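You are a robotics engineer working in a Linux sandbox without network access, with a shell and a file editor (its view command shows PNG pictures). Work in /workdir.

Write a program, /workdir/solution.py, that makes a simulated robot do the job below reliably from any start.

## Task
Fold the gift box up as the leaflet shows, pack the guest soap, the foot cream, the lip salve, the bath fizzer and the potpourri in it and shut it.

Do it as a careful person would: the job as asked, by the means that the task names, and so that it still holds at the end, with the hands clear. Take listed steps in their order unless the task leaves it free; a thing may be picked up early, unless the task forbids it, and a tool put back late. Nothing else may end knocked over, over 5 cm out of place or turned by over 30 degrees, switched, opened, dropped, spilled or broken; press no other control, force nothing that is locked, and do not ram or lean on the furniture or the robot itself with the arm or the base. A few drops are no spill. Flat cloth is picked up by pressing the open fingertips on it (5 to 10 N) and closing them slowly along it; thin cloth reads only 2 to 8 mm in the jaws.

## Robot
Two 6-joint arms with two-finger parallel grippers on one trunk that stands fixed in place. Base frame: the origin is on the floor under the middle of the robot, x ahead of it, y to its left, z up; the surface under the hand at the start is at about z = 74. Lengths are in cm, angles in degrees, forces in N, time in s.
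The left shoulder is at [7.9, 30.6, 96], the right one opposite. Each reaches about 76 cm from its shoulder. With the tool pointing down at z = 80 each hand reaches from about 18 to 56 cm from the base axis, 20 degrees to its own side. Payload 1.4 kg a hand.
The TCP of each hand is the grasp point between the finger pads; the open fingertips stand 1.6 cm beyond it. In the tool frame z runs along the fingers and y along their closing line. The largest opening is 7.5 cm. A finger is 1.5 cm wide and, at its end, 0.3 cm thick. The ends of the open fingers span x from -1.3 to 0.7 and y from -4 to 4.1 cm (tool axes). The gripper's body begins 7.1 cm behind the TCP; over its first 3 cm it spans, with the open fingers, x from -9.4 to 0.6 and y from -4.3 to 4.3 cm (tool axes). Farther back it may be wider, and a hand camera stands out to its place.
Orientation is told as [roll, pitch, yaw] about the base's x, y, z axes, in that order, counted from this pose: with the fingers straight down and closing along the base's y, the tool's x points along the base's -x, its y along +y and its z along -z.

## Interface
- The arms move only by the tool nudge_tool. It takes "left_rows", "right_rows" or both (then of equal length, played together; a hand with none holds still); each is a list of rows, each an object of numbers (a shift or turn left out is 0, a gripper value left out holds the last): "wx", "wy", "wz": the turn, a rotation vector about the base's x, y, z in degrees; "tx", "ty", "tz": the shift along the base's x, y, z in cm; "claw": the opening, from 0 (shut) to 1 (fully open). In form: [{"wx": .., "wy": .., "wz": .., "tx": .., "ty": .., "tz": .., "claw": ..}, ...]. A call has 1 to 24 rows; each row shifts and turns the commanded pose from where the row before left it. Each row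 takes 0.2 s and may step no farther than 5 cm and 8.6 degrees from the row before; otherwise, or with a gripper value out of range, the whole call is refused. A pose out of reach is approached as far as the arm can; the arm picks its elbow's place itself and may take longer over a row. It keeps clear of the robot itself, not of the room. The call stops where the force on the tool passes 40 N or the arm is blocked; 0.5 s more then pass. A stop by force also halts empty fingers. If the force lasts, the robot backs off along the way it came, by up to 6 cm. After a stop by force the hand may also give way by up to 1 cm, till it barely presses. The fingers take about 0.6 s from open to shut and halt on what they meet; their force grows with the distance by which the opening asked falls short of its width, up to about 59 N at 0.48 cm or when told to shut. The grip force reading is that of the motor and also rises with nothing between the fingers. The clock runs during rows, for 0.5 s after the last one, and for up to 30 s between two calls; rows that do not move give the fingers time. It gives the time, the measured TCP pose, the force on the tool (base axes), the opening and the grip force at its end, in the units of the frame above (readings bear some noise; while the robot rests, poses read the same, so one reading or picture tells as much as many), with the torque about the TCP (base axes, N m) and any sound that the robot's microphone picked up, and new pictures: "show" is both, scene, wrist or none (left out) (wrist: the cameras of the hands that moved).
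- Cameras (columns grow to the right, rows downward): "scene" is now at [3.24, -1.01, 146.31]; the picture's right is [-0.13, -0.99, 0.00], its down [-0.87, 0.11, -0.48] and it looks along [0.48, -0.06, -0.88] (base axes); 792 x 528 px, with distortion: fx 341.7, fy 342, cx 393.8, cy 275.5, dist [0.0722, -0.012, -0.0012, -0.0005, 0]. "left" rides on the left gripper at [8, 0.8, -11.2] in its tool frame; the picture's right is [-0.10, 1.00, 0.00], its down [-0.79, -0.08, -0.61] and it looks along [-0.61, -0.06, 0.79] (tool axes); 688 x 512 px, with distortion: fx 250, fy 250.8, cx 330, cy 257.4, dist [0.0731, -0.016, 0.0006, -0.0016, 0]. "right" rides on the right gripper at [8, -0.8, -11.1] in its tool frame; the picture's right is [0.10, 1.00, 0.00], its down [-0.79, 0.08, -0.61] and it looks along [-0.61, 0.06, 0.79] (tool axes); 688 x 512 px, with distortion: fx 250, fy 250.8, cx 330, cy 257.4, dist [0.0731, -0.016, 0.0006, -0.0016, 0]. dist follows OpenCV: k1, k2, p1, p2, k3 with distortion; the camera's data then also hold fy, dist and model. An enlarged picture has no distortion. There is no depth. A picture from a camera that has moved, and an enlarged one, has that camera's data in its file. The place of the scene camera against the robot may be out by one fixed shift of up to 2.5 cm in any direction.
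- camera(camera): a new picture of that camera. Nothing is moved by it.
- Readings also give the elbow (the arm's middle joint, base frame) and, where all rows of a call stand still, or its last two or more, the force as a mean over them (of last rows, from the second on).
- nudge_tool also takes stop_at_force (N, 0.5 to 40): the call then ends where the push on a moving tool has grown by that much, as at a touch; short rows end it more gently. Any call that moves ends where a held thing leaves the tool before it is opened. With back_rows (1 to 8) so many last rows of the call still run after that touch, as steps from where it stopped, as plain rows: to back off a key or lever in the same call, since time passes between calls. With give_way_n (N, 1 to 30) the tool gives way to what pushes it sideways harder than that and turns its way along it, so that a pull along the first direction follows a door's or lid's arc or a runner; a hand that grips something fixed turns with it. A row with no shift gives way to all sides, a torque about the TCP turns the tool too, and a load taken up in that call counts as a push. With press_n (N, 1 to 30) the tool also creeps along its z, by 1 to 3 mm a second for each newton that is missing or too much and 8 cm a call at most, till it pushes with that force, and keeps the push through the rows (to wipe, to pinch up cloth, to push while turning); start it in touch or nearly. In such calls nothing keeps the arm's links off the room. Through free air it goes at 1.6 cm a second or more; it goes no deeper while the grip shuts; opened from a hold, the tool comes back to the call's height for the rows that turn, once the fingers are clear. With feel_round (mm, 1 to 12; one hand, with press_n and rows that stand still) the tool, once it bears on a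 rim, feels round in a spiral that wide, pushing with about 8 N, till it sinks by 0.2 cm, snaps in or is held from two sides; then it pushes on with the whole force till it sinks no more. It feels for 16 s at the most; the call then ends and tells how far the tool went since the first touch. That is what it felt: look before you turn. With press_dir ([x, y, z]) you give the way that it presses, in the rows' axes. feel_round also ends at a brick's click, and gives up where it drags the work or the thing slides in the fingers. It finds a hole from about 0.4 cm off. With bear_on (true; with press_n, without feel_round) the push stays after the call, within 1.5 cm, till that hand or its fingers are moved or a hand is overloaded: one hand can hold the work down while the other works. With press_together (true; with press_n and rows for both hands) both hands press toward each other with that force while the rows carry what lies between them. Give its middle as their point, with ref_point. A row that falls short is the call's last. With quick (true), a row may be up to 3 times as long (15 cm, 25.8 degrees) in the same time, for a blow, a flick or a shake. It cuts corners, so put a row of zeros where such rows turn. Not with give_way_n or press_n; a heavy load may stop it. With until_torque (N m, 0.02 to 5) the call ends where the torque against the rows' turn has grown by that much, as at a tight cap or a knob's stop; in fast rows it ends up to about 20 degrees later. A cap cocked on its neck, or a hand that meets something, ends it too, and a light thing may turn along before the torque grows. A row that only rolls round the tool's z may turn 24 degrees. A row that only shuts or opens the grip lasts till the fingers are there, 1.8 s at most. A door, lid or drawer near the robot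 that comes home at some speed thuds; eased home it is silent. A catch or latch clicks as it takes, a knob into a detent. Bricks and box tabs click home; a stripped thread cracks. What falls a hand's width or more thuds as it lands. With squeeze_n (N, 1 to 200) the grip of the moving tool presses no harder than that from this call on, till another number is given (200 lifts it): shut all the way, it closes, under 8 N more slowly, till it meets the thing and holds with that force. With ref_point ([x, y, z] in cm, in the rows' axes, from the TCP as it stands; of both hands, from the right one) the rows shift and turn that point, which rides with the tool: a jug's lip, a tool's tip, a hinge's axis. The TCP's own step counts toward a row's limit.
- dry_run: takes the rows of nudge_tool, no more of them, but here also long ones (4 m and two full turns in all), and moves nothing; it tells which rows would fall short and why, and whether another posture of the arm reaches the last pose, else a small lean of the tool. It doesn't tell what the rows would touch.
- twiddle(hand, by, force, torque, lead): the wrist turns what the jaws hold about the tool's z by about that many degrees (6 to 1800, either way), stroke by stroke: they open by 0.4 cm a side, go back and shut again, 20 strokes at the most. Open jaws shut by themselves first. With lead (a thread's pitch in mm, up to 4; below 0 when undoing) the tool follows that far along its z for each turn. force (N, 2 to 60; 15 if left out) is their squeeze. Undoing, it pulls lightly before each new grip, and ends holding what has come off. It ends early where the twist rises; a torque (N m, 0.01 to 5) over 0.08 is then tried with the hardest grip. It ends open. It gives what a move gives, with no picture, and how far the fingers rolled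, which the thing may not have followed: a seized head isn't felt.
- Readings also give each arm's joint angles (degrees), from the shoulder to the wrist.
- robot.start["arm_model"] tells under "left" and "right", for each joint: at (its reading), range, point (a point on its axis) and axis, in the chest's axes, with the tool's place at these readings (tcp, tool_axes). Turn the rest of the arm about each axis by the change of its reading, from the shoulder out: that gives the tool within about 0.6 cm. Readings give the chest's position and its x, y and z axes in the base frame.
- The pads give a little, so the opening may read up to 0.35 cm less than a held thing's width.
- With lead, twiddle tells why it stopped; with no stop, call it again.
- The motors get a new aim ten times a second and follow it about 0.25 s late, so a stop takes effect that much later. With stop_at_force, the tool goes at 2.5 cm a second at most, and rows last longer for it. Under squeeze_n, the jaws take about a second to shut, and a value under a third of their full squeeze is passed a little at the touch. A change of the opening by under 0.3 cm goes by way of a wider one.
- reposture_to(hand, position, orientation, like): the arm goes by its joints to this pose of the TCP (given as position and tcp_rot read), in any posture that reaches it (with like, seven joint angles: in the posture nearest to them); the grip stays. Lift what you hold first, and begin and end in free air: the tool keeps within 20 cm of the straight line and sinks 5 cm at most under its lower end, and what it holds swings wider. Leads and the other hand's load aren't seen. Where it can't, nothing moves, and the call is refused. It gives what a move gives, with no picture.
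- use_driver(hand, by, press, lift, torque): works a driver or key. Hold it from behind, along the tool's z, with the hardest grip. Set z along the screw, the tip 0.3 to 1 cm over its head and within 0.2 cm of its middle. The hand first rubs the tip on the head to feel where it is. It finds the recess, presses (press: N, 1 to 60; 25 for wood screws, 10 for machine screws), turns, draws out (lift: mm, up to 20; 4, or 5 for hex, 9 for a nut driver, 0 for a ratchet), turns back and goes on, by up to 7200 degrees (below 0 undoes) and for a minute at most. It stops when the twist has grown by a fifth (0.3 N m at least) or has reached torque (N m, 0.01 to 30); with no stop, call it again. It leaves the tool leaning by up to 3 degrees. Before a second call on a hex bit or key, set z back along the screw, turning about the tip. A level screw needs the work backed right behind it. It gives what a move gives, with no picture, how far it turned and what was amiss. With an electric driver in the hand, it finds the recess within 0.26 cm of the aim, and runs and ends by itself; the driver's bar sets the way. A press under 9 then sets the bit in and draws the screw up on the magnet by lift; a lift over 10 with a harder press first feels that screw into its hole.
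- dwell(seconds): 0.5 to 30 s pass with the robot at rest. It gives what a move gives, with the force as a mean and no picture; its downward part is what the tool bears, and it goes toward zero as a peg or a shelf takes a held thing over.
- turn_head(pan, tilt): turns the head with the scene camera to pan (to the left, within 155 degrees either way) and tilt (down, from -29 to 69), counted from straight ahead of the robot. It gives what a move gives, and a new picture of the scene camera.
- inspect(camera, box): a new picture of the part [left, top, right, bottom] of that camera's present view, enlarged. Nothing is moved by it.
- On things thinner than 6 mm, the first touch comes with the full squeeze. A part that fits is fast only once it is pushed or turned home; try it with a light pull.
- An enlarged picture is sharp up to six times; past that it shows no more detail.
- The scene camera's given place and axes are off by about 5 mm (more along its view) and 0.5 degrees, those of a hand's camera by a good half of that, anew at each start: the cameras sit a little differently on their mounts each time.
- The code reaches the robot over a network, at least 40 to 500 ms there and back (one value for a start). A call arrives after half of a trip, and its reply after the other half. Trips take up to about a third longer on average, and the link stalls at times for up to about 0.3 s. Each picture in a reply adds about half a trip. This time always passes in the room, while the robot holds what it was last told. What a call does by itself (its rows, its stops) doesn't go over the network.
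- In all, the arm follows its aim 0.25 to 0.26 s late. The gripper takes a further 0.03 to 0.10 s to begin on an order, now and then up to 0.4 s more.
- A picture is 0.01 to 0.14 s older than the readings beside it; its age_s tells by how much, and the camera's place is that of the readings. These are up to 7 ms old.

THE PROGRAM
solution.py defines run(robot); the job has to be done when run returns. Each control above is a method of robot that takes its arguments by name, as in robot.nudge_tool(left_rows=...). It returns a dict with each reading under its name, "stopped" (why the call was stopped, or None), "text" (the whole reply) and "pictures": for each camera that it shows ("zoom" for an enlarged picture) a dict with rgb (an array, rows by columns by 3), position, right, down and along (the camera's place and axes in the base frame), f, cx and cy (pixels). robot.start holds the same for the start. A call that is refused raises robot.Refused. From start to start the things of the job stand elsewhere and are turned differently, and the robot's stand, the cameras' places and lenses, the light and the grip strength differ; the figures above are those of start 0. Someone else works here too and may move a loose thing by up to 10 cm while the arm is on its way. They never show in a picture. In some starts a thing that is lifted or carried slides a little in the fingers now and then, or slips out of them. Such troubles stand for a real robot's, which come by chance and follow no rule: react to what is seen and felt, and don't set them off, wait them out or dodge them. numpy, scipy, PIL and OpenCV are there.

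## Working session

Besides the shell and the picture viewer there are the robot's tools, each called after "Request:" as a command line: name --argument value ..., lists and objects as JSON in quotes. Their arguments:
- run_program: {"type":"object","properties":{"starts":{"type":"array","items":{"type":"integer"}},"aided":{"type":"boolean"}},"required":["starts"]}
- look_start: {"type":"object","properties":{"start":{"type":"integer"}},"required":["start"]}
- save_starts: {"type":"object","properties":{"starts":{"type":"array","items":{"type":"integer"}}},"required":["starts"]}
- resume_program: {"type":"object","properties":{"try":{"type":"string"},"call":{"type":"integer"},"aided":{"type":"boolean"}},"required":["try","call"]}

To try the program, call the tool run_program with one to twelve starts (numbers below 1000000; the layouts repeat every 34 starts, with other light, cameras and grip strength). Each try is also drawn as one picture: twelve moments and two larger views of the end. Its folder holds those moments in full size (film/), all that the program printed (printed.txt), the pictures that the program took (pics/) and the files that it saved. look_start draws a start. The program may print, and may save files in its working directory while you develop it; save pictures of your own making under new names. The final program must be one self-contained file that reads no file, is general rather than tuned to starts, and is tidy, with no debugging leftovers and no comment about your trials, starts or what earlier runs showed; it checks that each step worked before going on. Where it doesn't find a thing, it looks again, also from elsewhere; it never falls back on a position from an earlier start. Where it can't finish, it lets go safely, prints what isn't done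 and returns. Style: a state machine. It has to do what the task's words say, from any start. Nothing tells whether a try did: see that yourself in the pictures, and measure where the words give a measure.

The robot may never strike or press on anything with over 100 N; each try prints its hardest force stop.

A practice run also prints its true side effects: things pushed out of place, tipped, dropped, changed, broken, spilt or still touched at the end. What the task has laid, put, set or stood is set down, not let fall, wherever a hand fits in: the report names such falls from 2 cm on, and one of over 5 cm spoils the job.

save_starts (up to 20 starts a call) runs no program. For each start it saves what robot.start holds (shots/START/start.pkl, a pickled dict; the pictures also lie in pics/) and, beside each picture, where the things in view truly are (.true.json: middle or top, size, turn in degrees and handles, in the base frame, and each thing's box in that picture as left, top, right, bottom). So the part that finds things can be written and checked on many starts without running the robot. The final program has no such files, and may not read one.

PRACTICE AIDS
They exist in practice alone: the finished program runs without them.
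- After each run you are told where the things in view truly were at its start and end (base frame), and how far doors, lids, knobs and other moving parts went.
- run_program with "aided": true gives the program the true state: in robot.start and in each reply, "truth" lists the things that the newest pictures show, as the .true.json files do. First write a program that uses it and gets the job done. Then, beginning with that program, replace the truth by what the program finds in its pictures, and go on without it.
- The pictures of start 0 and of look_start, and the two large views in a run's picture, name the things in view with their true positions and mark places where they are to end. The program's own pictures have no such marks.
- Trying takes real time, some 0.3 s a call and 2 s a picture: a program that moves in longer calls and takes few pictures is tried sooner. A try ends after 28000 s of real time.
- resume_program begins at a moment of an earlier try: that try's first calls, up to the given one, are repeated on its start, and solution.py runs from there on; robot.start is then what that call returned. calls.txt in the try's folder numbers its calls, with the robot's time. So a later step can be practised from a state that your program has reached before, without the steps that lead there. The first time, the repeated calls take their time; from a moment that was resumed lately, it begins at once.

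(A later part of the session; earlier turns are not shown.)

```bash
cd /workdir && cat job.py
```

```text
from folding import *
from packing import *


# ---------------------------------------------------------------- the job

class Job(Folding, Packing):
    """The state machine. Each state does one step, checks it and names the state that follows."""

    TRIES = {'clear': 14, 'drag': 12, 'hand_over': 10, 'pack': 24, 'wings': 8}

    def __init__(self, robot):
        super().__init__(robot)
        self.state, self.tries, self.squared = 'survey', {}, set()

    def advance(self):
        """Run one state. Tells whether to go on."""
        self.tries[self.state] = self.tries.get(self.state, 0) + 1
        if self.tries[self.state] > self.TRIES.get(self.state, 6):
            return False
        try:
            self.state = getattr(self, self.state)()
        except (Trouble, self.robot.Refused) as trouble:
            print(f'{self.state}: {trouble}')
            self.let_go()
        return self.state != 'done'

    def let_go(self):
        """Free both hands from whatever they touch and take them out of the way."""
        arms = sorted(self.body.arms, key=lambda arm: -arm.force[2])
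        for step, arm in itertools.product((self.back_off, self.park), arms):
            try:
                step(arm)
            except (Trouble, self.robot.Refused):
                arm.restart()

    def back_off(self, arm):
        self.move({each: 3 * [STAY] for each in self.body.arms})
        self.release(arm, min(OPEN, arm.opening + 2), 5)
        self.rise(arm, 14)

    @property
    def home(self):
        """Where the box stands for most of the work."""
        return self.station(max(37, self.edge + 7), 1)

    @property
    def first_place(self):
        """Where a finger gets at the near edge of the blank: well on the table, or standing out over it."""
        return self.station(max(37, self.edge + (17 if self.edge < 26.5 else 10.5)))

    def find_blank(self):
        picture, flat = self.eyes.wide(), Shape({})
        outlines = picture.blobs(picture.pink > .6, TABLE)
        if not outlines or cv2.contourArea(outlines[0]) < 500:
            raise Trouble('the blank is not to be seen')
        moments = cv2.moments(outlines[0])
        middle = np.array([moments['m10'], moments['m01'], 0]) / moments['m00']
        yaw = np.degrees(np.arctan2(-2 * moments['mu11'], moments['mu02'] - moments['mu20'])) / 2
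        guesses = [Frame(*(middle - 6.5 * hand * between(Y, -X, yaw))[:2], yaw, hand) for hand in (1, -1)]
        found = [picture.search(guess, flat, np.arange(-4, 4.1, .5), np.arange(-8, 9, 2), .7) for guess in guesses]
        self.box = max(found, key=lambda pair: pair[1])[0]

    def survey(self):
        self.park()
        self.find_blank()
        if self.eyes.level(self.box) < .6:
            raise Trouble('the blank does not look as it should')
        self.find_blank()
        self.edge = self.eyes.ahead.table_edge()
        self.aft, self.fore = self.body.arms[::self.box.hand]
        for item in self.items:
            if not self.spot_in(item, self.eyes.ahead):
                self.seek(item)
        return 'calibrate'

    def calibrate(self):
        """Fit each arm's errors to the way its camera sees the blank."""
        for arm in self.body.arms:
            self.look()
            before, own = self.box, np.array([1, arm.side, 1])
            views = []
            for tip, along, camera in (([38, 12, 92], -UP, Y - X), ([38, 5, 82], -UP, Y - X), ([38, 5, 82], [.5, -.5, -1], Y - X),
                                       ([38, 9, 82], -UP, -X), ([38, 9, 82], [.2, -.7, -1], -X), ([47, 10, 82], -UP, Y),
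                                       ([30, 5, 82], [0, -.3, -1], Y), ([42, 28, 88], [0, -.4, -1], Y)):
                self.travel({arm: Aim(own * tip, tool_axes(own * along, own * camera), 0 if views else OPEN)})
                if not views:
                    self.eyes.find_fingertips(arm)
                views.append(self.eyes.hand_pose(arm, self.box))
            self.park()
            self.look()
            if not self.stands_at(before, .4, 1) or not arm.calibrate([view for view in views if view]):
                raise Trouble('the views of the blank do not agree')
        return 'clear'

    def crowded(self, points, margin):
        """Which points lie where the blank or the folding hands will come."""
        goal = self.first_place
        zones = [(self.box.moved((goal.place - self.box.place) * t), (SIDE_END, FRONT_END, FLAP_END)) for t in np.linspace(0, 1, 12)]
        zones += [(place, (16.5, 25, 41)) for place in (goal, self.home, self.station(34.5))]
        inside = np.zeros(len(points), bool)
        for frame, (side, front, back) in zones:
            x, y, _ = frame.local(points).T
            inside |= (abs(x) < side + margin) & (y > -front - margin) & (y < back + margin)
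        return inside

    def clear(self):
        """Move one item that lies in the way to the side."""
        for item in self.items:
            if self.crowded(item.rim(), .7).any():
                self.seek(item)
                arm = self.body.arms[int(item.centre[1] < 0)]
                spots = grid(np.arange(max(30, self.edge + 5), 62, 1.5), arm.side * np.arange(36, 51.1, 1.5), TABLE)
                self.set_aside(arm, item, spots[~self.crowded(spots, 2.2 + np.hypot(*item.size[:2]) / 2)])
                self.park(arm)
                self.seek(item)
                return 'clear'
        return 'drag'

    def drag(self):
        """Slide the blank under two fingertips until it lies square in front of the robot."""
        self.park()
        self.look()
        goal = self.first_place
        if self.stands_at(goal, 1.2, 4):
            return 'near_side'
        self.slide(goal)
        return 'drag'

    def near_side(self):
        self.look()
        if not self.stands_at(self.first_place, 1.4, 5):
            return 'drag'
        self.hold(self.aft, 11.5, 7, 15, -2 * X - 15 * UP)
        section = Section(self.box, -X, -Y, -3 * Y, 22)
        self.lift_side(self.fore, section, 35, 25)
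        self.rise(self.aft, 6)
        self.move({self.aft: [Aim(self.aft.tip + self.box.axes @ [-4, 15, 10])]}, step=3)
        self.roll_side(self.fore, section, (max(37, self.edge + 10.5) - self.box.centre[0] - HALF_WIDTH) * X)
        self.angles['near side'] = 75
        return 'far_side'

    def far_side(self):
        self.park()
        self.look()
        self.measure({'near side': (0, 100)})
        if self.angles['near side'] < 45:
            return 'near_side'
        self.take_wall(self.fore, 'near')
        self.carry(self.fore, self.station(34.5, 2))
        self.move({self.fore: [Aim(force=-(12 if self.edge < 24 else 0) * UP + 2 * X)]})
        self.look()
        section = Section(self.box, X, Y, 6 * Y, 22)
        self.lift_side(self.aft, section, 42, 16)
        self.release(self.fore, 3, 4)
        self.rise(self.fore, 12)
        self.park(self.fore)
        self.roll_side(self.aft, section, (self.home.centre[0] - self.box.centre[0] + HALF_WIDTH) * X)
        self.angles['far side'] = 75
        return 'square_sides'

    def measure_sides(self):
        for place in 2 * ('near', 'far'):
            self.measure({place + ' side': (0, 105)})
            for end in ('front', 'back'):
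                self.measure({f'{place} {end} ear': (-30, 120)})

    def check_tray(self):
        """Look at the sides and ears with both hands out of the way, and bring the box back if it has strayed."""
        self.park()
        self.look()
        self.measure_sides()
        if self.angles['near side'] > 60 and not self.stands_at(self.home, 3, 8):
            self.take_wall(self.fore, 'near')
            self.carry(self.fore, self.home)
            self.release(self.fore)
            self.park()
            self.look()

    def square_sides(self):
        """Bring each side up to a right angle."""
        self.check_tray()
        for place, arm, holder in (('near', self.fore, self.aft), ('far', self.aft, self.fore)):
            angle, sign = self.angles[place + ' side'], SIGN[place]
            if angle < 45:
                return place + '_side'
            if angle < 82 or place not in self.squared:
                self.hold(holder, -sign, -6 * sign, 25, 2 * sign * X - 15 * UP)
                self.push_over(arm, place, 15)
                self.rise(holder, 10)
                self.squared.add(place)
                self.angles.update({place + ' side': 87, place + ' front ear': -12, place + ' back ear': -12})
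                return 'square_sides'
        return 'ears'

    def ears(self):
        """Turn in the two ears at one end."""
        self.check_tray()
        for end, arm, holder in (('back', self.aft, self.fore), ('front', self.fore, self.aft)):
            places = [place for place in ('far', 'near') if self.angles[f'{place} {end} ear'] < 77]
            if places:
                self.hold(holder, 0, -12 * SIGN[end], 20, -10 * UP)
                for place in places:
                    name = f'{place} {end} ear'
                    self.turn_ear(arm, place, end, 156 + 5 * SIGN[place] + 7 * (self.angles[name] > 60))
                    self.angles[name] = 87
                self.rise(holder, 10)
                return 'ears'
        return 'front'

    def measure_front(self):
        stages = [(90, 80, 100)] + [(front, min(bend, 55), max(bend - 55, 0)) for front in range(0, 70, 6) for bend in range(0, 130, 9)]
        stages = [{**self.angles, 'front': front, 'top': top, 'inner': inner} for front, top, inner in stages]
        self.angles = self.picture.best_angles(self.box, stages, .5)

    def check_front(self):
        self.park()
        self.look()
        self.measure_front()

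    def front(self):
        """Crease the front wall, or roll it in once it is creased."""
        self.check_front()
        self.hold(self.aft, -1.5, 4, 30, -2 * Y - 15 * UP)
        self.body.heard = ''
        if self.angles['front'] < 25:
            self.raise_front(self.fore)
            self.angles.update(front=50, top=45, inner=10)
        else:
            self.roll_front(self.fore)
            self.angles.update(front=90, top=80, inner=100)
        self.rise(self.aft, 12)
        return 'lock' if self.angles['front'] > 80 else 'front'

    def lock(self):
        """See that the tabs of the inner wall are in their slots; each clicks."""
        self.check_front()
        if self.angles['front'] < 80:
            return 'front'
        if self.body.heard.count('click') < 2:
            self.seat_front(self.fore, 13)
        if self.body.heard.count('click') >= 2:
            return 'hand_over'
        self.travel({self.fore: self.box.aim([0, -8.85, 9], -UP, -X, 4)})
        self.move({self.fore: [self.box.aim([0, -8.85, 2.6])]})
        self.pinch_front(self.fore)
        return 'lock'

    def hand_over(self):
        """Bring one item round to the front while the lid still lies flat."""
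        for item in self.items:
            if item.centre is None or self.box.local(item.centre)[1] > -HALF_DEPTH:
                self.park()
                self.seek(item)
                spots = self.box.at(grid(np.arange(-9, 9.1, 1.5), np.arange(-24, -14.9, 1.5), 0))
                self.set_aside(self.aft, item, spots[spots[:, 0] > max(30, self.edge + 4.5)])
                self.park()
                self.seek(item)
                return 'hand_over'
        return 'lid'

    def check_lid(self):
        """Look at the back wall, the lid, its wings and its flap, while the front wall is held."""
        if self.fore.width > 0 or self.fore.tip[2] > TABLE + WALL:
            self.park()
            self.look()
            self.take_front(self.fore)
            self.carry(self.fore, self.station(max(37, self.edge + 9.5), 1))
            self.move({self.fore: [Aim(force=-8 * UP)]})
        self.leave_lid()
        self.look()
        self.measure({'back': (0, 90), 'lid': (0, 60)})
        for name in ('near wing', 'far wing', 'flap'):
            self.measure({name: (-9, 120)})

    def leave_lid(self):
        if self.box.local(self.aft.tip)[1] < 30:
            self.move({self.aft: [Aim(self.aft.tip + self.box.axes @ [-4, 12, 1])]})
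        self.park(self.aft)

    def lid(self):
        self.check_lid()
        if self.angles['back'] + self.angles['lid'] > 40:
            return 'wings'
        self.raise_lid(self.aft, self.fore)
        self.angles.update(back=42, lid=28)
        return 'lid'

    def wings(self):
        self.check_lid()
        for place, top in (('far', 148), ('near', 155)):
            name = place + ' wing'
            if self.angles[name] < 79:
                self.turn_wing(self.aft, place, top if self.angles[name] < 55 else top + 9)
                self.angles[name] = 85
                return 'wings'
        return 'flap'

    def flap(self):
        self.check_lid()
        if self.angles['flap'] < 36:
            self.turn_flap(self.aft, 85)
            return 'flap'
        self.release(self.fore, 4, 9)
        return 'pack'

    def pack(self):
        """Put one item into the box, or first to a place from which that can be done."""
        self.park()
        self.look()
        for item in self.items:
            self.seek(item)
        for item in self.items:
            if not self.is_packed(item):
                plan = self.plan_packing(item)
                if plan:
                    self.transfer(self.fore, *plan)
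                else:
                    spots = grid(np.arange(max(36, self.edge + 5), 50, 1.5), self.fore.side * np.arange(18, 45, 1.5), TABLE)
                    self.set_aside(self.fore, item, spots[np.linalg.norm(spots - item.centre, axis=1) > 3])
                return 'pack'
        return 'shut'

    def shut(self):
        self.park()
        self.look()
        self.measure({'back': (20, 95), 'lid': (10, 100)})
        if self.angles['back'] + self.angles['lid'] > 174:
            return 'done'
        self.shut_lid()
        self.angles.update(back=88, lid=93, flap=85)
        return 'shut'


def run(robot):
    job = Job(robot)
    while job.advance():
        pass
```

```bash
cd /workdir && cat sight.py
```

```text
from motion import *


# ---------------------------------------------------------------- the card

TABLE = 74.
CARD = .3
HALF_WIDTH, HALF_DEPTH, WALL, LID = 8.66, 9.17, 5.08, 17.32
SIDE_END, FRONT_END, FLAP_END = 13.8, 19.85, 35.75


class Panel:
    """One panel of the flat blank. Its outline starts and ends on its hinge; 'cut' lists the edges that are cut."""

    def __init__(self, parent, outline, cut, mirror=(1, 1)):
        self.parent = parent
        self.corners = np.c_[np.array(outline) * mirror, np.zeros(len(outline))]
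        spans = np.roll(self.corners, -1, 0) - self.corners
        self.outward = np.array([unit(np.cross(span, UP)) for span in spans])
        self.outward *= np.sign(self.outward[0] @ (self.corners[0] - self.corners.mean(0)))
        self.bounds = (self.outward * self.corners).sum(1)
        self.axis = np.cross(UP, self.outward[-1])
        marks = [(corner + span * t / np.linalg.norm(span), out, i in cut)
                 for i, (corner, span, out) in enumerate(zip(self.corners, spans, self.outward))
                 for t in np.arange(.4, np.linalg.norm(span) - .2, .6)]
        self.marks, self.mark_outward, self.mark_cut = map(np.array, zip(*marks))
        low, high = self.corners.min(0), self.corners.max(0)
        inside = grid(np.arange(low[0] + .8, high[0], 1.3), np.arange(low[1] + .8, high[1], 1.3), 0).reshape(-1, 3)
        self.surface = np.vstack([self.marks[::2], inside[(inside @ self.outward.T <= self.bounds).all(1)]])


def strip(half_width, start, end):
    return [(-half_width, start), (-half_width, end), (half_width, end), (half_width, start)]


PANELS = {'base': Panel(None, strip(8.66, -9.17, 9.17), ()),
          'front': Panel('base', strip(8.8, -9.17, -14.26), (0, 2)),
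          'top': Panel('front', strip(8.45, -14.26, -14.94), (0, 2)),
          'inner': Panel('top', strip(8.4, -14.94, -19.85), (0, 1, 2)),
          'back': Panel('base', strip(8.8, 9.17, 14.25), (0, 2)),
          'lid': Panel('back', strip(8.2, 14.25, 31.57), ()),
          'flap': Panel('lid', [(-7.7, 31.57), (-6.6, 35.75), (6.6, 35.75), (7.7, 31.57)], (0, 1, 2))}
for _place, _x in (('near', -1), ('far', 1)):
    PANELS[_place + ' side'] = Panel('base', [(8.66, -8.82), (13.8, -8.82), (13.8, 8.82), (8.66, 8.82)], (1,), (_x, 1))
    PANELS[_place + ' wing'] = Panel('lid', [(8.2, 15), (10.2, 15.9), (11.7, 17.5), (12.5, 19.6), (12.5, 29.1),
                                             (8.2, 30.7)], range(5), (_x, 1))
    for _end, _y in (('front', -1), ('back', 1)):
        PANELS[f'{_place} {_end} ear'] = Panel(_place + ' side', [(8.9, 8.82), (8.9, 14.65), (12.6, 14.65),
                                                                  (13.65, 12.8), (13.65, 8.82)], range(4), (_x, _y))


class Shape:
    """The card with its hinges at given angles, in the frame of its base."""

    def __init__(self, angles):
        self.poses = {'base': (np.eye(3), UP * CARD / 2)}
        for name, panel in list(PANELS.items())[1:]:
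            R, shift = self.poses[panel.parent]
            bent = R @ turn(panel.axis * angles[name]) if angles.get(name) else R
            self.poses[name] = bent, shift + (R - bent) @ panel.corners[0]

    def first_hit(self, eye, points):
        """How far behind each point the line of sight first meets the card (below 0: before it)."""
        rays, best = points - eye, np.full(len(points), np.inf)
        for name, panel in PANELS.items():
            R, shift = self.poses[name]
            start, along = (eye - shift) @ R, rays @ R
            t = (np.sign(start[2]) * CARD / 2 - start[2]) / (along[:, 2] + 1e-9)
            inside = ((start + t[:, None] * along) @ panel.outward.T <= panel.bounds + .1).all(1) & (t > 0)
            best[inside] = np.minimum(best, t)[inside]
        return (best - 1) * np.linalg.norm(rays, axis=1)

    def edges(self, names=PANELS):
        return np.concatenate([PANELS[name].marks @ self.poses[name][0].T + self.poses[name][1] for name in names])

    def surface(self):
        return np.concatenate([PANELS[name].surface @ R.T + shift for name, (R, shift) in self.poses.items()])

    def outline(self, eye, names=PANELS):
        """Points of these panels where the pink ends as seen from the eye, and the way across the edge at each."""
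        outward = np.concatenate([PANELS[name].mark_outward @ self.poses[name][0].T for name in names])
        face = np.concatenate([np.tile(self.poses[name][0][:, 2], (len(PANELS[name].marks), 1)) for name in names])
        cut = np.concatenate([PANELS[name].mark_cut for name in names])
        points = self.edges(names)
        view = (eye - points) / np.linalg.norm(eye - points, axis=1)[:, None]
        face *= np.sign((face * view).sum(1))[:, None]
        points += face * CARD / 2
        across = np.cross(np.cross(face, outward), view)
        across /= np.linalg.norm(across, axis=1)[:, None]
        free = np.isinf([self.first_hit(eye, points + gap * across) for gap in (.25, .5)]).all(0)
        seen = (self.first_hit(eye, points) > -.4) & (free | cut & ((outward * view).sum(1) > .5))
        return points[seen], across[seen]


class Frame:
    """Where the box stands: x across it, away from the robot, y toward its lid."""

    def __init__(self, x, y, yaw, hand):
        self.place, self.hand = np.array([x, y, yaw], float), hand
        self.centre = np.array([x, y, TABLE])
        self.axes = turn(UP * yaw) @ np.diag([1., hand, 1.])

    def moved(self, change):
        return Frame(*(self.place + change), self.hand)

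    def at(self, points):
        return self.centre + np.asarray(points, float) @ self.axes.T

    def local(self, points):
        return (points - self.centre) @ self.axes

    def aim(self, tip=None, along=None, camera=None, width=None, force=None):
        return Aim(None if tip is None else self.at(tip),
                   None if along is None else tool_axes(self.axes @ along, self.axes @ camera),
                   width, None if force is None else self.axes @ force)


# ---------------------------------------------------------------- seeing

class Picture:
    """One picture with its colour maps and its camera, which is turned by R and shifted."""

    def __init__(self, data, R, shift):
        self.eye = R @ data['position'] + shift
        self.axes = np.array([data['right'], data['down'], data['along']]) @ R.T
        self.K = np.array([[data['f'], 0, data['cx']], [0, data.get('fy', data['f']), data['cy']], [0, 0, 1.]])
        self.dist = np.array(data.get('dist', np.zeros(5)), float)
        red, green, blue = cv2.GaussianBlur(data['rgb'].astype(np.float32), (0, 0), 1).transpose(2, 0, 1)
        self.light = (red + green + blue) / 3
        self.red, self.blue = (red - green) / (red + green + 20), (blue - green) / (blue + green + 20)
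        glare = 1 + 2.5 * np.clip((red - 246) / 6, 0, 1) * np.clip((self.blue + .035) / .015, 0, 1)
        pink = self.red * glare + np.minimum(0, self.blue + .05) - np.maximum(0, self.blue - .08)
        around = np.maximum(cv2.GaussianBlur(self.red, (0, 0), 4), .03)
        self.pink = np.clip(np.minimum(pink / .14, (self.red / around - .72) / .2), 0, 1)

    def pixel(self, points):
        x, y, z = np.moveaxis((points - self.eye) @ self.axes.T, -1, 0)
        x, y = x / np.maximum(z, .1), y / np.maximum(z, .1)
        r = np.minimum(x * x + y * y, 3.5)
        k1, k2, p1, p2, k3 = self.dist
        s = 1 + r * (k1 + r * (k2 + r * k3)) + 2 * p1 * y + 2 * p2 * x
        return np.stack([x * s + p2 * r, y * s + p1 * r], -1) * np.diag(self.K)[:2] + self.K[:2, 2]

    def blobs(self, mask, z):
        """The outlines of the patches in a mask, laid on the level z, the largest first."""
        mask = cv2.morphologyEx(mask.astype(np.uint8), cv2.MORPH_OPEN, np.ones((3, 3)))
        outlines = []
        for contour in cv2.findContours(mask, cv2.RETR_EXTERNAL, cv2.CHAIN_APPROX_NONE)[0]:
            flat = cv2.undistortPoints(contour.astype(float), self.K, self.dist)[:, 0]
            rays = np.c_[flat, np.ones(len(flat))] @ self.axes
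            if rays[:, 2].max() < -.1:
                outlines.append((self.eye + rays * (z - self.eye[2]) / rays[:, 2:])[:, :2].astype(np.float32))
        return sorted(outlines, key=cv2.contourArea, reverse=True)

    def sample(self, image, points):
        return map_coordinates(image, np.moveaxis(self.pixel(points), -1, 0)[::-1], order=1, cval=np.nan)

    def contrast(self, points, across, gap=.15):
        """How much pinker it is inside the edge than outside."""
        return np.nan_to_num(self.sample(self.pink, points - gap * across) - self.sample(self.pink, points + gap * across))

    def snap(self, points, across, reach):
        """For each point the nearest end of the pink in the picture: its pixel, direction and whether there is one."""
        steps = np.linspace(-reach, reach, 2 * int(reach / .05) + 1)
        drop = self.contrast(points[:, None] + steps[:, None] * across[:, None], across[:, None], .12)
        best = np.argmax(np.minimum(drop, .4) + .3 * drop - .12 * abs(steps) / reach, 1)
        near = np.maximum(drop, 0) ** 2 * (abs(steps - steps[best, None]) < .2)
        edge = points + across * (near @ steps / (near.sum(1) + 1e-9))[:, None]
        normal = (self.pixel(edge + .1 * across) - self.pixel(edge)) / .1
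        found = drop[np.arange(len(best)), best] > .22
        return self.pixel(edge), normal / (normal ** 2).sum(1)[:, None], found

    def fit(self, place, values, points, across, reaches):
        """Adjust the values so that place(values, points) lies on the edges. Gives them and the share that fits."""
        for reach in reaches:
            at = place(values, points)
            pixel, normal, found = self.snap(at, place(values, points + across) - at, reach)
            result = least_squares(lambda v: ((self.pixel(place(v, points)) - pixel) * normal).sum(1) * found,
                                   values, loss='cauchy', f_scale=reach / 6, max_nfev=15)
            values = result.x
        return values, np.mean(found & (abs(result.fun) < .2))

    def match(self, points, across, gap):
        """How well an outline (the last axis but one) lies on the edges, to within about the gap."""
        return (np.minimum(self.contrast(points, across, gap), .7) - .12).sum(-1)

    def search(self, frame, shape, shifts, turns, gap, names=PANELS):
        """The best of the shifted and turned places of the card, and its score."""
        points, across = (part[::3] for part in shape.outline(frame.local(self.eye), names))
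        shifts = grid(shifts, shifts, 0)
        found = []
        for yaw in turns:
            turned = frame.moved([0, 0, yaw])
            scores = self.match(turned.at(points) + shifts[:, None], across @ turned.axes.T, gap)
            found.append((turned.moved(shifts[scores.argmax()]), scores.max()))
        return max(found, key=lambda pair: pair[1])

    def locate(self, frame, shape, reaches, names=PANELS):
        """The place of the card near the given one, and the share of its outline that fits."""
        change, share = self.fit(lambda v, points: frame.moved(v).at(points), np.zeros(3),
                                 *shape.outline(frame.local(self.eye), names), reaches)
        return frame.moved(change), share

    def misfit(self, points, across, pivot, reaches):
        """The shift and the turn about the pivot by which the camera is off, going by edges whose place is known."""
        return self.fit(lambda v, at: (at - pivot - v[:3]) @ turn(v[3:]) + pivot, np.zeros(6), points, across, reaches)

    def best_angles(self, frame, choices, slack):
        """Of several sets of hinge angles, the one with which the card looks most like the picture."""
        def score(angles):
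            points, across = Shape(angles).outline(frame.local(self.eye))
            points, across = frame.at(points), across @ frame.axes.T
            contrast = self.contrast(points + np.linspace(-slack, slack, 5)[:, None, None] * across, across)
            pixels = self.pixel(points) * np.linalg.norm(frame.centre - self.eye) / self.K[0, 0]
            crowding = np.maximum(0, 1 - cdist(pixels, pixels) / 1.2).sum(1)
            return ((np.maximum(contrast.max(0), 0) - .35) / crowding).sum()
        return max(choices, key=score)

    def table_edge(self):
        """How far ahead of the robot the table begins."""
        xs, ys = np.arange(16, 42, .25), np.arange(-44, 45, 1.)
        points = grid(xs, ys, TABLE).reshape(len(xs), -1, 3)
        pale = np.median(np.nan_to_num(self.sample(self.light * (1 + self.blue - self.red), points)), 1)
        return xs[5 + np.argmax(pale[8:] / (pale[:-8] + 5))]


class Item:
    """One of the things to pack: its size, its colour and its spot in the box."""

    def __init__(self, name, size, red, blue, spot, lengthwise=None, top_only=False):
        self.name, self.size, self.red, self.blue = name, np.array(size), red, blue
        self.spot, self.lengthwise, self.top_only = np.array([*spot, CARD]), lengthwise, top_only
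        self.round = size[0] == size[1]
        self.centre, self.yaw = None, 0

    def find(self, picture, floor=TABLE, near=None):
        """Take its place and turn from the picture. Tells whether it is seen there."""
        length, width, height = self.size
        mask = ((picture.red > self.red[0]) & (picture.red < self.red[1]) & (picture.blue > self.blue[0])
                & (picture.blue < self.blue[1]) & (picture.light > 25))
        level = floor + height * (1 if self.top_only else .5)
        angles, yaws = np.arange(0, 180, 7.5), np.arange(0, 180, 1.5)
        ways, off = np.array([cosd(angles), sind(angles)]), angles - yaws[:, None]
        widths = np.full(off.shape, width) if self.round else length * abs(cosd(off)) + width * abs(sind(off))
        found = []
        for outline in picture.blobs(mask, level)[:25]:
            low, high = (outline @ ways).min(0), (outline @ ways).max(0)
            centre = np.r_[np.linalg.lstsq(ways.T, (low + high) / 2, rcond=None)[0], floor]
            flank = abs((centre - picture.eye)[:2] @ ways) * height / (picture.eye[2] - level)
            errors = high - low + .5 - widths - (0 if self.top_only else flank)
            best = errors.std(1).argmin()
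            error = errors[best].std() + abs(errors[best].mean()) / 2
            if error < .8 and 18 < centre[0] < 85 and (near is None or np.linalg.norm(centre - near) < 14):
                found.append((error, yaws[best], centre))
        if found:
            _, self.yaw, self.centre = min(found, key=lambda entry: entry[0])
        return bool(found)

    def rim(self):
        """Points round its foot."""
        ring = np.array([between(X, Y, angle) for angle in range(0, 360, 15)])
        if not self.round:
            ring /= abs(ring).max(1)[:, None]
        return self.centre + ring * self.size / 2 @ turn(UP * self.yaw).T


class Eyes:
    """Takes pictures, with the cameras put where they have been found to be."""

    def __init__(self, body):
        self.body, self.robot = body, body.robot
        self.correction = np.eye(3), ZERO
        self.ahead = None

    def wide(self, pan=0):
        picture = Picture(self.robot.turn_head(pan=pan, tilt=60)['pictures']['scene'], *self.correction)
        if pan:
            self.robot.turn_head(pan=0, tilt=60)
        else:
            self.ahead = picture
        return picture

    def close(self, points, margin=28):
        """An enlarged picture of the part of the scene that holds these points."""
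        pixels, size = self.ahead.pixel(points), self.ahead.light.shape[::-1]
        box = [int(v) for corner in (pixels.min(0) - margin, pixels.max(0) + margin) for v in np.clip(corner, 0, size)]
        return Picture(self.robot.inspect(camera='scene', box=box)['pictures']['zoom'], *self.correction)

    def hand(self, arm):
        self.body.move({arm: [STAY]}, show='wrist')
        R = arm.seen_R @ arm.told_R.T
        shift = arm.seen_tip + arm.seen_R @ arm.camera_shift - R @ arm.told_tip
        return Picture(self.body.reply['pictures'][arm.name], R, shift)

    def hand_pose(self, arm, frame):
        """Joint angles, and the fingertip and tool axes as the hand camera's view of the flat blank shows them."""
        picture = self.hand(arm)
        points, across = Shape({}).outline(frame.local(picture.eye))
        points, across = frame.at(points), across @ frame.axes.T
        lit = picture.sample(picture.light, points) > .45 * np.percentile(picture.light, 60)
        if lit.sum() < 60:
            return None
        off, share = picture.misfit(points[lit], across[lit], arm.seen_tip, (4, 3, 2, 1, .5, .3))
        return (arm.seen_q, arm.seen_tip + off[:3], turn(off[3:]) @ arm.seen_R) if share > .5 else None

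    def level(self, frame):
        """Correct the scene camera so that the flat blank lies on the table. Gives the share of it that fits."""
        flat = Shape({})
        picture = self.close(frame.at(flat.edges()))
        points, across = flat.outline(frame.local(picture.eye))
        off, share = picture.misfit(frame.at(points), across @ frame.axes.T, frame.centre, (2, 1, .5, .3))
        tilt = turn(off[3:] * [1, 1, 0])
        eye = picture.eye + UP * (off[:3] + turn(off[3:]) @ (picture.eye - frame.centre) + frame.centre - picture.eye)
        self.correction = tilt @ self.correction[0], tilt @ (self.correction[1] - picture.eye) + eye
        return share

    def find_fingertips(self, arm):
        """Correct a hand camera's place by where it sees its own open fingertips."""
        picture = self.hand(arm)
        xs, corners = np.arange(2.2, -1.5, -.03), []
        for ys in (np.arange(-5.2, -2.8, .03), np.arange(2.8, 5.2, .03)):
            points = grid(xs, ys, 0).reshape(len(xs), -1, 3)
            light = picture.sample(picture.light, arm.seen_tip + points @ arm.seen_R.T)
            dark = (light < np.percentile(light, [4, 65]).mean()).astype(np.uint8)
            labels = cv2.connectedComponents(dark)[1]
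            finger = points[labels == np.bincount(labels[-1], dark[-1]).argmax()]
            end = np.sort(finger[:, 0])[-min(8, len(finger))]
            corners.append([end, finger[finger[:, 0] > end - .45, 1].mean(), 0])
        eye = (picture.eye - arm.seen_tip) @ arm.seen_R
        shift = .95 * X - eye - (np.mean(corners, 0) - eye) * 8 / (corners[1][1] - corners[0][1])
        sound = abs(corners[0][0] - corners[1][0]) < .25 and np.linalg.norm(shift) < 1.3
        if sound:
            arm.camera_shift = arm.camera_shift + shift
        return sound
```

```bash
cd /workdir && cat packing.py dev.py mk.sh lg.sh
```

```text
from bench import *


# ---------------------------------------------------------------- the things to pack

GRIP_HEIGHT = .35


class Grip:
    """A way to hold an item: the fingers lean toward the heading, and the jaws close across it."""

    def __init__(self, item, across, lean):
        self.item, self.across, self.lean = item, across, lean
        self.width = item.size[1 if across % 180 == 0 else 0]
        self.rise = UP * (GRIP_HEIGHT + .9 * sind(lean))

    def axes(self, heading):
        way = between(X, Y, heading)
        return tool_axes(between(-UP, way, self.lean), -way)

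    def hand_room(self, spots, heading, opening, obstacles):
        """For each spot, how far the nearest obstacle is from the fingers and the camera."""
        points = (obstacles - (spots + self.rise)[:, None]) @ self.axes(heading)
        x, y, height = points[..., 0], abs(points[..., 1]), -points[..., 2]
        fingers = np.maximum.reduce([-height, x - .95, (-1 - .9 * height - x) * .74,
                                     y - np.minimum(opening / 2 + .3 + .025 * height ** 2, 4.8)])
        return np.minimum(fingers, np.linalg.norm(points - CAMERA, axis=-1) - 2.8).min(1)

    def item_room(self, spots, heading, obstacles):
        """For each spot, how far the nearest obstacle is from the item."""
        points = ((obstacles - spots[:, None]) @ turn(UP * (heading - self.across)))[..., :2]
        if self.item.round:
            return np.linalg.norm(points, axis=-1).min(1) - self.width / 2
        return (abs(points) - self.item.size[:2] / 2).max(-1).min(1)


class Packing(Bench):
    """Finds, picks up and sets down the five items."""

    def seek(self, item):
        """Look for an item where it was, then with the arms out of the way and the head turned."""
        if item.centre is not None and self.spot_in(item, self.eyes.close(item.centre[None], 65), item.centre):
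            return
        self.park()
        if not any(self.spot_in(item, self.eyes.wide(pan)) for pan in (0, 25, -25)):
            raise Trouble(f'the {item.name} is not to be seen')

    def spot_in(self, item, picture, near=None):
        found = item.find(picture, TABLE, near)
        if found and self.over_base(item.centre):
            item.find(picture, TABLE + CARD, near)
        return found

    def over_base(self, point):
        return abs(self.box.local(point)[:2]).max() < HALF_WIDTH

    def is_packed(self, item):
        rim = self.box.local(item.rim())
        return abs(rim[:, 0]).max() < 7.6 and -7.3 < rim[:, 1].min() and rim[:, 1].max() < 8

    def obstacles(self, item):
        """Points on the other items and on those parts of the card that stand up."""
        card = self.box.at(Shape(self.angles).surface())
        others = [other.centre + (other.rim() - other.centre) * share + UP * z
                  for other in self.items if other is not item for share, z in ((1, 1), (1, other.size[2]), (.5, other.size[2]))]
        return np.concatenate([card[card[:, 2] > TABLE + 1], *others])

    def plan(self, arm, item, spots, costs, lengthwise, leans, room):
        """The best grip, its heading, and the spot and heading for setting down, or None."""
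        obstacles, picks = self.obstacles(item), []
        acrosses = [0] if item.round else [0, 180] if item.size[0] > 6.2 else [0, 90, 180, 270]
        for across, lean in itertools.product(acrosses, leans):
            grip = Grip(item, across, lean)
            for skew in range(0, 360, 15) if item.round else (0, -12, 12, -24, 24):
                heading = item.yaw + across + skew
                straight = between(X, Y, heading) @ arm.outward(item.centre)
                free = grip.hand_room(item.centre[None], heading, grip.width + 1.6, obstacles)[0]
                if straight > -.3 and free > -.4:
                    cost = lean / 60 - straight / 2 - min(free, 1.2) + grip.width / 5 + (0 if item.round else abs(skew) / 15)
                    picks.append((cost, heading, grip))
        settings = {}
        for _, heading, grip in sorted(picks, key=lambda pick: pick[0]):
            if arm.reaches(item.centre + grip.rise, grip.axes(heading)):
                if grip not in settings:
                    settings[grip] = self.setting(arm, grip, spots, costs, lengthwise, room, obstacles)
                if settings[grip]:
                    return grip, heading, *settings[grip]
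        return None

    def setting(self, arm, grip, spots, costs, lengthwise, room, obstacles):
        """The best spot and heading for setting an item down from this grip, or None."""
        obstacles = obstacles[((obstacles > spots.min(0) - 18) & (obstacles < spots.max(0) + 18)).all(1)]
        obstacles = np.vstack([obstacles, ZERO])
        headings = np.arange(0, 360, 15) if lengthwise is None else bearing(lengthwise) + grip.across + np.array([0, 180])
        choices = []
        for heading in headings:
            straight = between(X, Y, heading) @ arm.outward(spots.mean(0))
            if straight > (.6 if lengthwise is None else -.2):
                free = np.minimum(grip.item_room(spots, heading, obstacles[obstacles[:, 2] < TABLE + 9]),
                                  grip.hand_room(spots, heading, grip.width + .6, obstacles))
                choices += [(cost - min(gap, room) - straight, heading, spot)
                            for spot, cost, gap in zip(spots, costs, free) if gap > room / 3 - .3]
        for _, heading, spot in sorted(choices, key=lambda choice: choice[0])[:150]:
            if arm.reaches(spot + grip.rise, grip.axes(heading)):
                return spot, heading
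        return None

    def transfer(self, arm, grip, heading, spot, last_heading):
        """Pick an item up and set it down. Tells whether it was still where it had been seen."""
        item, seen, yaw = grip.item, grip.item.centre, grip.item.yaw
        obstacles = self.obstacles(item)
        opening = grip.width + 1.6
        opening = min(OPEN, opening + np.clip(grip.hand_room(seen[None], heading, opening, obstacles)[0], -.6, 1.6))
        self.fly(arm, seen + 8 * UP, grip.axes(heading), opening, obstacles)
        if not self.spot_in(item, self.eyes.hand(arm), seen):
            item.centre = None
            return False
        spin = 0 if item.round else (item.yaw - yaw + 45) % 90 - 45
        if np.linalg.norm(item.centre - seen) > 2 or abs(spin) > 12:
            return False
        tip, R = item.centre + grip.rise, grip.axes(heading + spin)
        self.move({arm: [Aim(tip + 6 * UP, R), Aim(tip + 2.5 * UP)]})
        self.move({arm: [Aim(tip), STAY, Aim(width=0)] + 5 * [STAY]}, step=.7, squeeze_n=20)
        self.check_grip(arm, grip.width - .7, grip.width + 1, item.name)
        self.move({arm: [Aim(tip + 2 * UP)]}, step=1)
        tip, R = spot + grip.rise, grip.axes(last_heading)
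        self.fly(arm, tip + UP * (7 if self.over_base(spot) else 2), R, 0, obstacles)
        slide = ZERO
        if grip.lean <= 25 and item.find(self.eyes.hand(arm), arm.seen_tip[2] - grip.rise[2], arm.seen_tip):
            way = between(X, Y, last_heading)
            slide = way * np.clip((item.centre - arm.seen_tip) @ way, -2, 2)
        tip = tip - slide
        self.move({arm: [Aim(arm.tip - slide), Aim(tip + 1.5 * UP)]}, step=1.2)
        self.move({arm: [Aim(tip), Aim(force=-2 * UP), STAY, Aim(force=ZERO)]}, step=.4)
        arm.holds = False
        self.move({arm: [Aim(width=arm.opening + 1.1), STAY, STAY, STAY, Aim(tip + 3 * UP)]}, step=1)
        item.centre, item.yaw = spot, last_heading - grip.across
        self.rise(arm, 9)
        return True

    def fly(self, arm, tip, R, width, obstacles):
        """Travel to a pose no higher than it takes to clear what lies on the way."""
        poses = [arm.chain.forward(q)[:2] for q in np.linspace(arm.q, arm.chain.posture(tip, R)[0], 14)]
        tops = [obstacles[np.linalg.norm((obstacles - at - turned @ part)[:, :2], axis=1) < 6.5, 2].max(initial=TABLE)
                - (turned @ part)[2] + below for at, turned in poses[1:-1] for part, below in ((ZERO, 2.4), (CAMERA, 4))]
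        level = max(tops)
        if arm.tip[2] < level:
            self.move({arm: [Aim(np.r_[arm.tip[:2], level])]})
        self.travel({arm: Aim(np.r_[tip[:2], max(level, tip[2])], R, width)})
        if tip[2] < level:
            self.move({arm: [Aim(tip)]})

    def set_aside(self, arm, item, spots):
        """Move an item to the nearest free one of these spots on the table."""
        costs = np.linalg.norm(spots - item.centre, axis=1) / 15
        plan = len(spots) and self.plan(arm, item, spots, costs, None, (0, 10, 20, 25, 30, 35, 40, 45), 3.5)
        if not plan:
            raise Trouble(f'no way to move the {item.name}')
        return self.transfer(arm, *plan)

    def plan_packing(self, item):
        spots = grid(np.arange(-6, 6.1, .5), np.arange(-6, 6.1, .5), 0) + item.spot % .5
        half = item.size[:2] / 2 if item.lengthwise is not Y else item.size[1::-1] / 2
        spots = spots[(abs(spots[:, :2] - [0, .3]) + half < 6.95).all(1)]
        lengthwise = None if item.round else self.box.axes @ item.lengthwise
        return self.plan(self.fore, item, self.box.at(spots), np.linalg.norm(spots - item.spot, axis=1) * .6,
                         lengthwise, (10, 15, 20, 25), .8)
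# practice-only harness: logging + state pickles
import re,os,sys,pickle,time,builtins,traceback
import numpy as np
from job import *
import motion,sight,bench,packing,job as jobmod
np.set_printoptions(suppress=True,precision=1,linewidth=250)
AB={'near side':'Ns','far side':'Fs','near front ear':'Nfe','far front ear':'Ffe','near back ear':'Nbe','far back ear':'Fbe','front':'fw','top':'top','inner':'in','back':'bw','lid':'lid','near wing':'Nw','far wing':'Fw','flap':'flap'}
START=int(os.getcwd().split('start')[-1].split('_')[0]) if 'start' in os.getcwd() else 0
class G: troubles=0;meas={};margin=False;f=None;job=None;T={};now={};n=0;t=0;zoom=();last={};hand=1
def log(*a):
    if G.f is None: G.f=open('log.txt','w')
    if G.meas: builtins.print('MEAS',*G.meas.values(),file=G.f);G.meas={}
    builtins.print(' '.join(' '.join(map(str,a)).split()).replace('[ ','[').replace(' ]',']'),file=G.f,flush=True)
def upd(r):
    G.now={}
    for t in r.get('truth',[]):
        if t['name']=='gift box': G.hand=1 if abs(t['yaw'])<90 else -1
    for t in r.get('truth',[]):
        k=t['name'].replace('gift box ','').replace('lid wing','wing').replace('lid flap','flap').replace('wall top','top').replace(' wall','')
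        a,b=('near','far')[::G.hand];G.now[k.replace('left',a).replace('right',b)]=t
    if 'lid' in G.now and 'gift box' in G.now and 'back' not in G.now and 'pivot' in G.now['lid']:
        t=G.now['gift box'];p=turn(-UP*t['yaw'])@(np.array(G.now['lid']['pivot'])-t['centre']);G.now['back']={'now':np.degrees(np.arctan2(p[2],p[1]-9.17))}
    G.T.update(G.now)
def tbox():
    t=G.T.get('gift box')
    return t and Frame(*t['centre'][:2],(t['yaw']+90)%180-90,G.hand)
def changes():
    o=''
    if 'gift box' in G.now:
        t=G.now['gift box'];s=f'{tbox().place}'+(f't{t["tilt"]}' if t['tilt'] else '')
        if s!=G.last.get('box'): o+=' box'+s;G.last['box']=s
    for k,v in AB.items():
        if k in G.now and 'now' in G.now[k] and abs(G.now[k]['now']-G.last.get(k,0))>1.5: G.last[k]=G.now[k]['now'];o+=f' {v}={G.last[k]:.0f}'
    for i in G.job.items:
        if i.name in G.now:
            t=G.now[i.name];c=np.array(t['centre'])
            if np.linalg.norm(c-G.last.setdefault(i.name,c))>.25: G.last[i.name]=c;o+=f' {i.name[-5:]}{c}{t["yaw"]:.0f}'+(f't{t["tilt"]}' if t.get('tilt') else '')
    return o
class Proxy:
    def __init__(s,robot): s.r=robot;s.start=robot.start;s.Refused=robot.Refused
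    def __getattr__(s,name):
        def call(**k):
            try: r=getattr(s.r,name)(**k)
            except s.Refused as e: log('REFUSED',name,str(e)[:200]);raise
            finally: G.n+=1
            upd(r);G.t=r.get('time',G.t)
            if name not in('nudge_tool','dwell'): return r
            f=sys._getframe(1)
            while f.f_code.co_filename.endswith(('motion.py','dev.py')): f=f.f_back
            tag=f.f_code.co_name;j=G.job;o=f'[{G.n}] {tag}:{f.f_lineno}';box=j.box or Frame(0,0,0,1)
            if tag in('park','stand_back','calibrate','fly','transfer'): box=Frame(0,0,0,1)
            tip=None
            for a in j.body.arms:
                a.read(r)
                if a.name+'_rows' in k:
                    at,R=a.chain.forward(a.q)[:2];tip=a.seen_tip;o+=f' {a.name[0]}{box.local(a.seen_tip)}'
                    if len(k[a.name+'_rows'])<24:
                        o+=f' e{(a.seen_tip-a.tip)@box.axes}';e=turn_of(a.seen_R@a.R.T)@box.axes
                        if abs(e).max()>2.5: o+=f' r{np.round(e).astype(int)}'
                        if np.linalg.norm(turn_of(R@a.R.T))>1 or np.linalg.norm(at-a.tip)>.1: o+=f' MISS{np.round(a.q).astype(int)}'
                    o+=f' F{np.round(np.array(r[a.name+"_force"])@box.axes).astype(int)} w{a.opening:.2f}'
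            ex={k:v for k,v in r.items() if not k.startswith(('left_','right_','chest','head','left joints','right joints','stops so')) and k not in('text','time','truth','pictures') and v}
            c=changes();L,R=j.body.arms
            if G.margin and tip is not None and np.linalg.norm(L.seen_tip-R.seen_tip)<32:
                a=L if 'left_rows' in k else R;d=s.dry_run(**{a.name+'_rows':[dict(ty=-a.side*.5)]*8})
                m=re.search(r'ows? (\d+)[^.]*other arm',d['text']);c=(f' GAP{(int(m[1])-1)/2}' if m else '')+c
            if c or ex or 'MISS' in o or tag not in('park','stand_back','calibrate','fly','rise','hand','press'): log(o+c,'!!'+str(list(ex.values()))[:200] if ex else '')
            if tag in G.zoom and j.eyes.ahead:
                if tip is not None: G.tip=tip
                u,v=j.eyes.ahead.pixel(G.tip);w=G.zoom[tag];u=np.clip(u,w/2,792-w/2);v=np.clip(v,w/3,528-w/3)
                s.inspect(camera='scene',box=[int(u-w/2),int(v-w/3),int(u+w/2),int(v+w/3)])
            return r
        return call
def wrap(cls,name,after):
    old=getattr(cls,name)
    def new(s,*a,**k):
        t=time.process_time();r=old(s,*a,**k);G.cpu=time.process_time()-t;after(s,r,*a);return r
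    setattr(cls,name,new)
wrap(Picture,'fit',lambda s,r,*a:setattr(G,'share',r[1]))
wrap(Bench,'look',lambda s,r,*a:log(f'[{G.n}] LOOK',s.box.place,'err',tbox() and s.box.place-tbox().place,f'share {G.share:.2f}',changes()))
def _meas(s,r,hs):
    for h in hs: t=G.T.get(h,{}).get('now',np.nan);G.meas[h]=f'{AB[h]}:{s.angles[h]}/{t:.0f}'+('' if h in G.now else '?')
wrap(Bench,'measure',_meas);wrap(Job,'measure_front',lambda s,r:_meas(s,r,('front','top','inner')))
wrap(Eyes,'find_fingertips',lambda s,r,arm:log(' tips',r,np.round(arm.camera_shift,2).tolist()))
def _cal(s,r,views):
    m=np.array([np.r_[s.chain.forward(q)[0]-t,turn_of(s.chain.forward(q)[1]@R.T)] for q,t,R in views] or [np.zeros(6)])
    log(' CAL',s.name,r,len(views),'rms',np.round(m.std(0),2).tolist(),'shift',views and s.chain.forward(views[0][0])[0]-s.told.forward(views[0][0])[0])
wrap(Arm,'calibrate',_cal)
def _find(s,r,p,*a):
    t=G.T.get(s.name);cam='scene' if p.eye[2]>130 else 'hand'
    if r and t: log(f'[{G.n}] FIND',s.name[-5:],cam,s.centre[:2],'err',(s.centre-t['centre'])[:2],'' if s.round else round((s.yaw-t['yaw']+90)%180-90))
    else: log(f'[{G.n}] FIND',s.name[-5:],cam,r and s.centre)
wrap(Item,'find',_find)
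wrap(Packing,'plan',lambda s,r,arm,item,*a:log(' PLAN',item.name,arm.name,r and f'across {r[0].across} lean {r[0].lean} head {r[1]:.0f} -> {r[2][:2]} box{s.box.local(r[2])[:2]} {r[3]:.0f}',f'cpu {G.cpu:.1f}'))
jobmod.print=lambda *a:(log('PRINT',*a),builtins.print(*a),setattr(G,'troubles',G.troubles+1))
Arm.holds=False
Job.FRESH=lambda:dict(squared=set())
class P(pickle.Pickler):
    def persistent_id(s,o): return 'robot' if isinstance(o,Proxy) else None
def go(robot,stop=None,resume=None,zoom={},state=None,limit=2400,margin=False,troubles=99):
    proxy=Proxy(robot);upd(robot.start);G.zoom=zoom;G.margin=margin
    if resume:
        import glob
        class U(pickle.Unpickler):
            def persistent_load(s,i): return proxy
        run,name=resume[START] if isinstance(resume,dict) else resume
        f=glob.glob(f'/workdir/runs/{run}_start{START}/state_*{name}.pkl')[0];G.job=j=U(open(f,'rb')).load();G.n=int(f.split('state_')[1][:3])
        j.state=state or j.state;j.tries={};j.__dict__={**Job.FRESH(),**j.__dict__}
    else: G.job=j=Job(proxy)
    t0=None
    try:
        while j.state!=stop:
            t0=G.t if not t0 else t0
            if G.t-t0>limit or G.troubles>=troubles: break
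            log(f'=== {j.state} call {G.n} t {G.t:.0f}'+(f' edge {j.edge}' if j.state=='calibrate' else ''))
            j.picture=None;j.body.reply={}
            if j.eyes.ahead is not None and j.state!='calibrate': a=j.eyes.ahead;a.red=a.blue=a.pink=None;a.light=np.zeros(a.light.shape,bool)
            P(open(f'state_{G.n:03d}_{j.state}{j.tries.get(j.state,0)}.pkl','wb')).dump(j)
            if not j.advance(): break
    except Exception: log(traceback.format_exc()[-900:]);j.let_go()
    log(f'=== END {j.state} call {G.n} t {G.t:.0f}',' '.join(f'{v}={G.T[k]["now"]:.0f}' for k,v in AB.items() if 'now' in G.T.get(k,{})))
    if j.state==stop: j.picture=None;j.body.reply={};P(open(f'state_{G.n:03d}_{j.state}0.pkl','wb')).dump(j)
# mk.sh "args of dev.go"
printf "import sys; sys.path.insert(0,'/workdir')\nimport dev\ndef run(robot): dev.go(robot,$1)\n" > /workdir/solution.py
# lg.sh RUN regex [cols] [tail]
for d in /workdir/runs/$1*; do echo "== $(basename $d)"; grep -E "${2:-.}" $d/log.txt | cut -c1-${3:-170} | tail -n ${4:-60}; done
```

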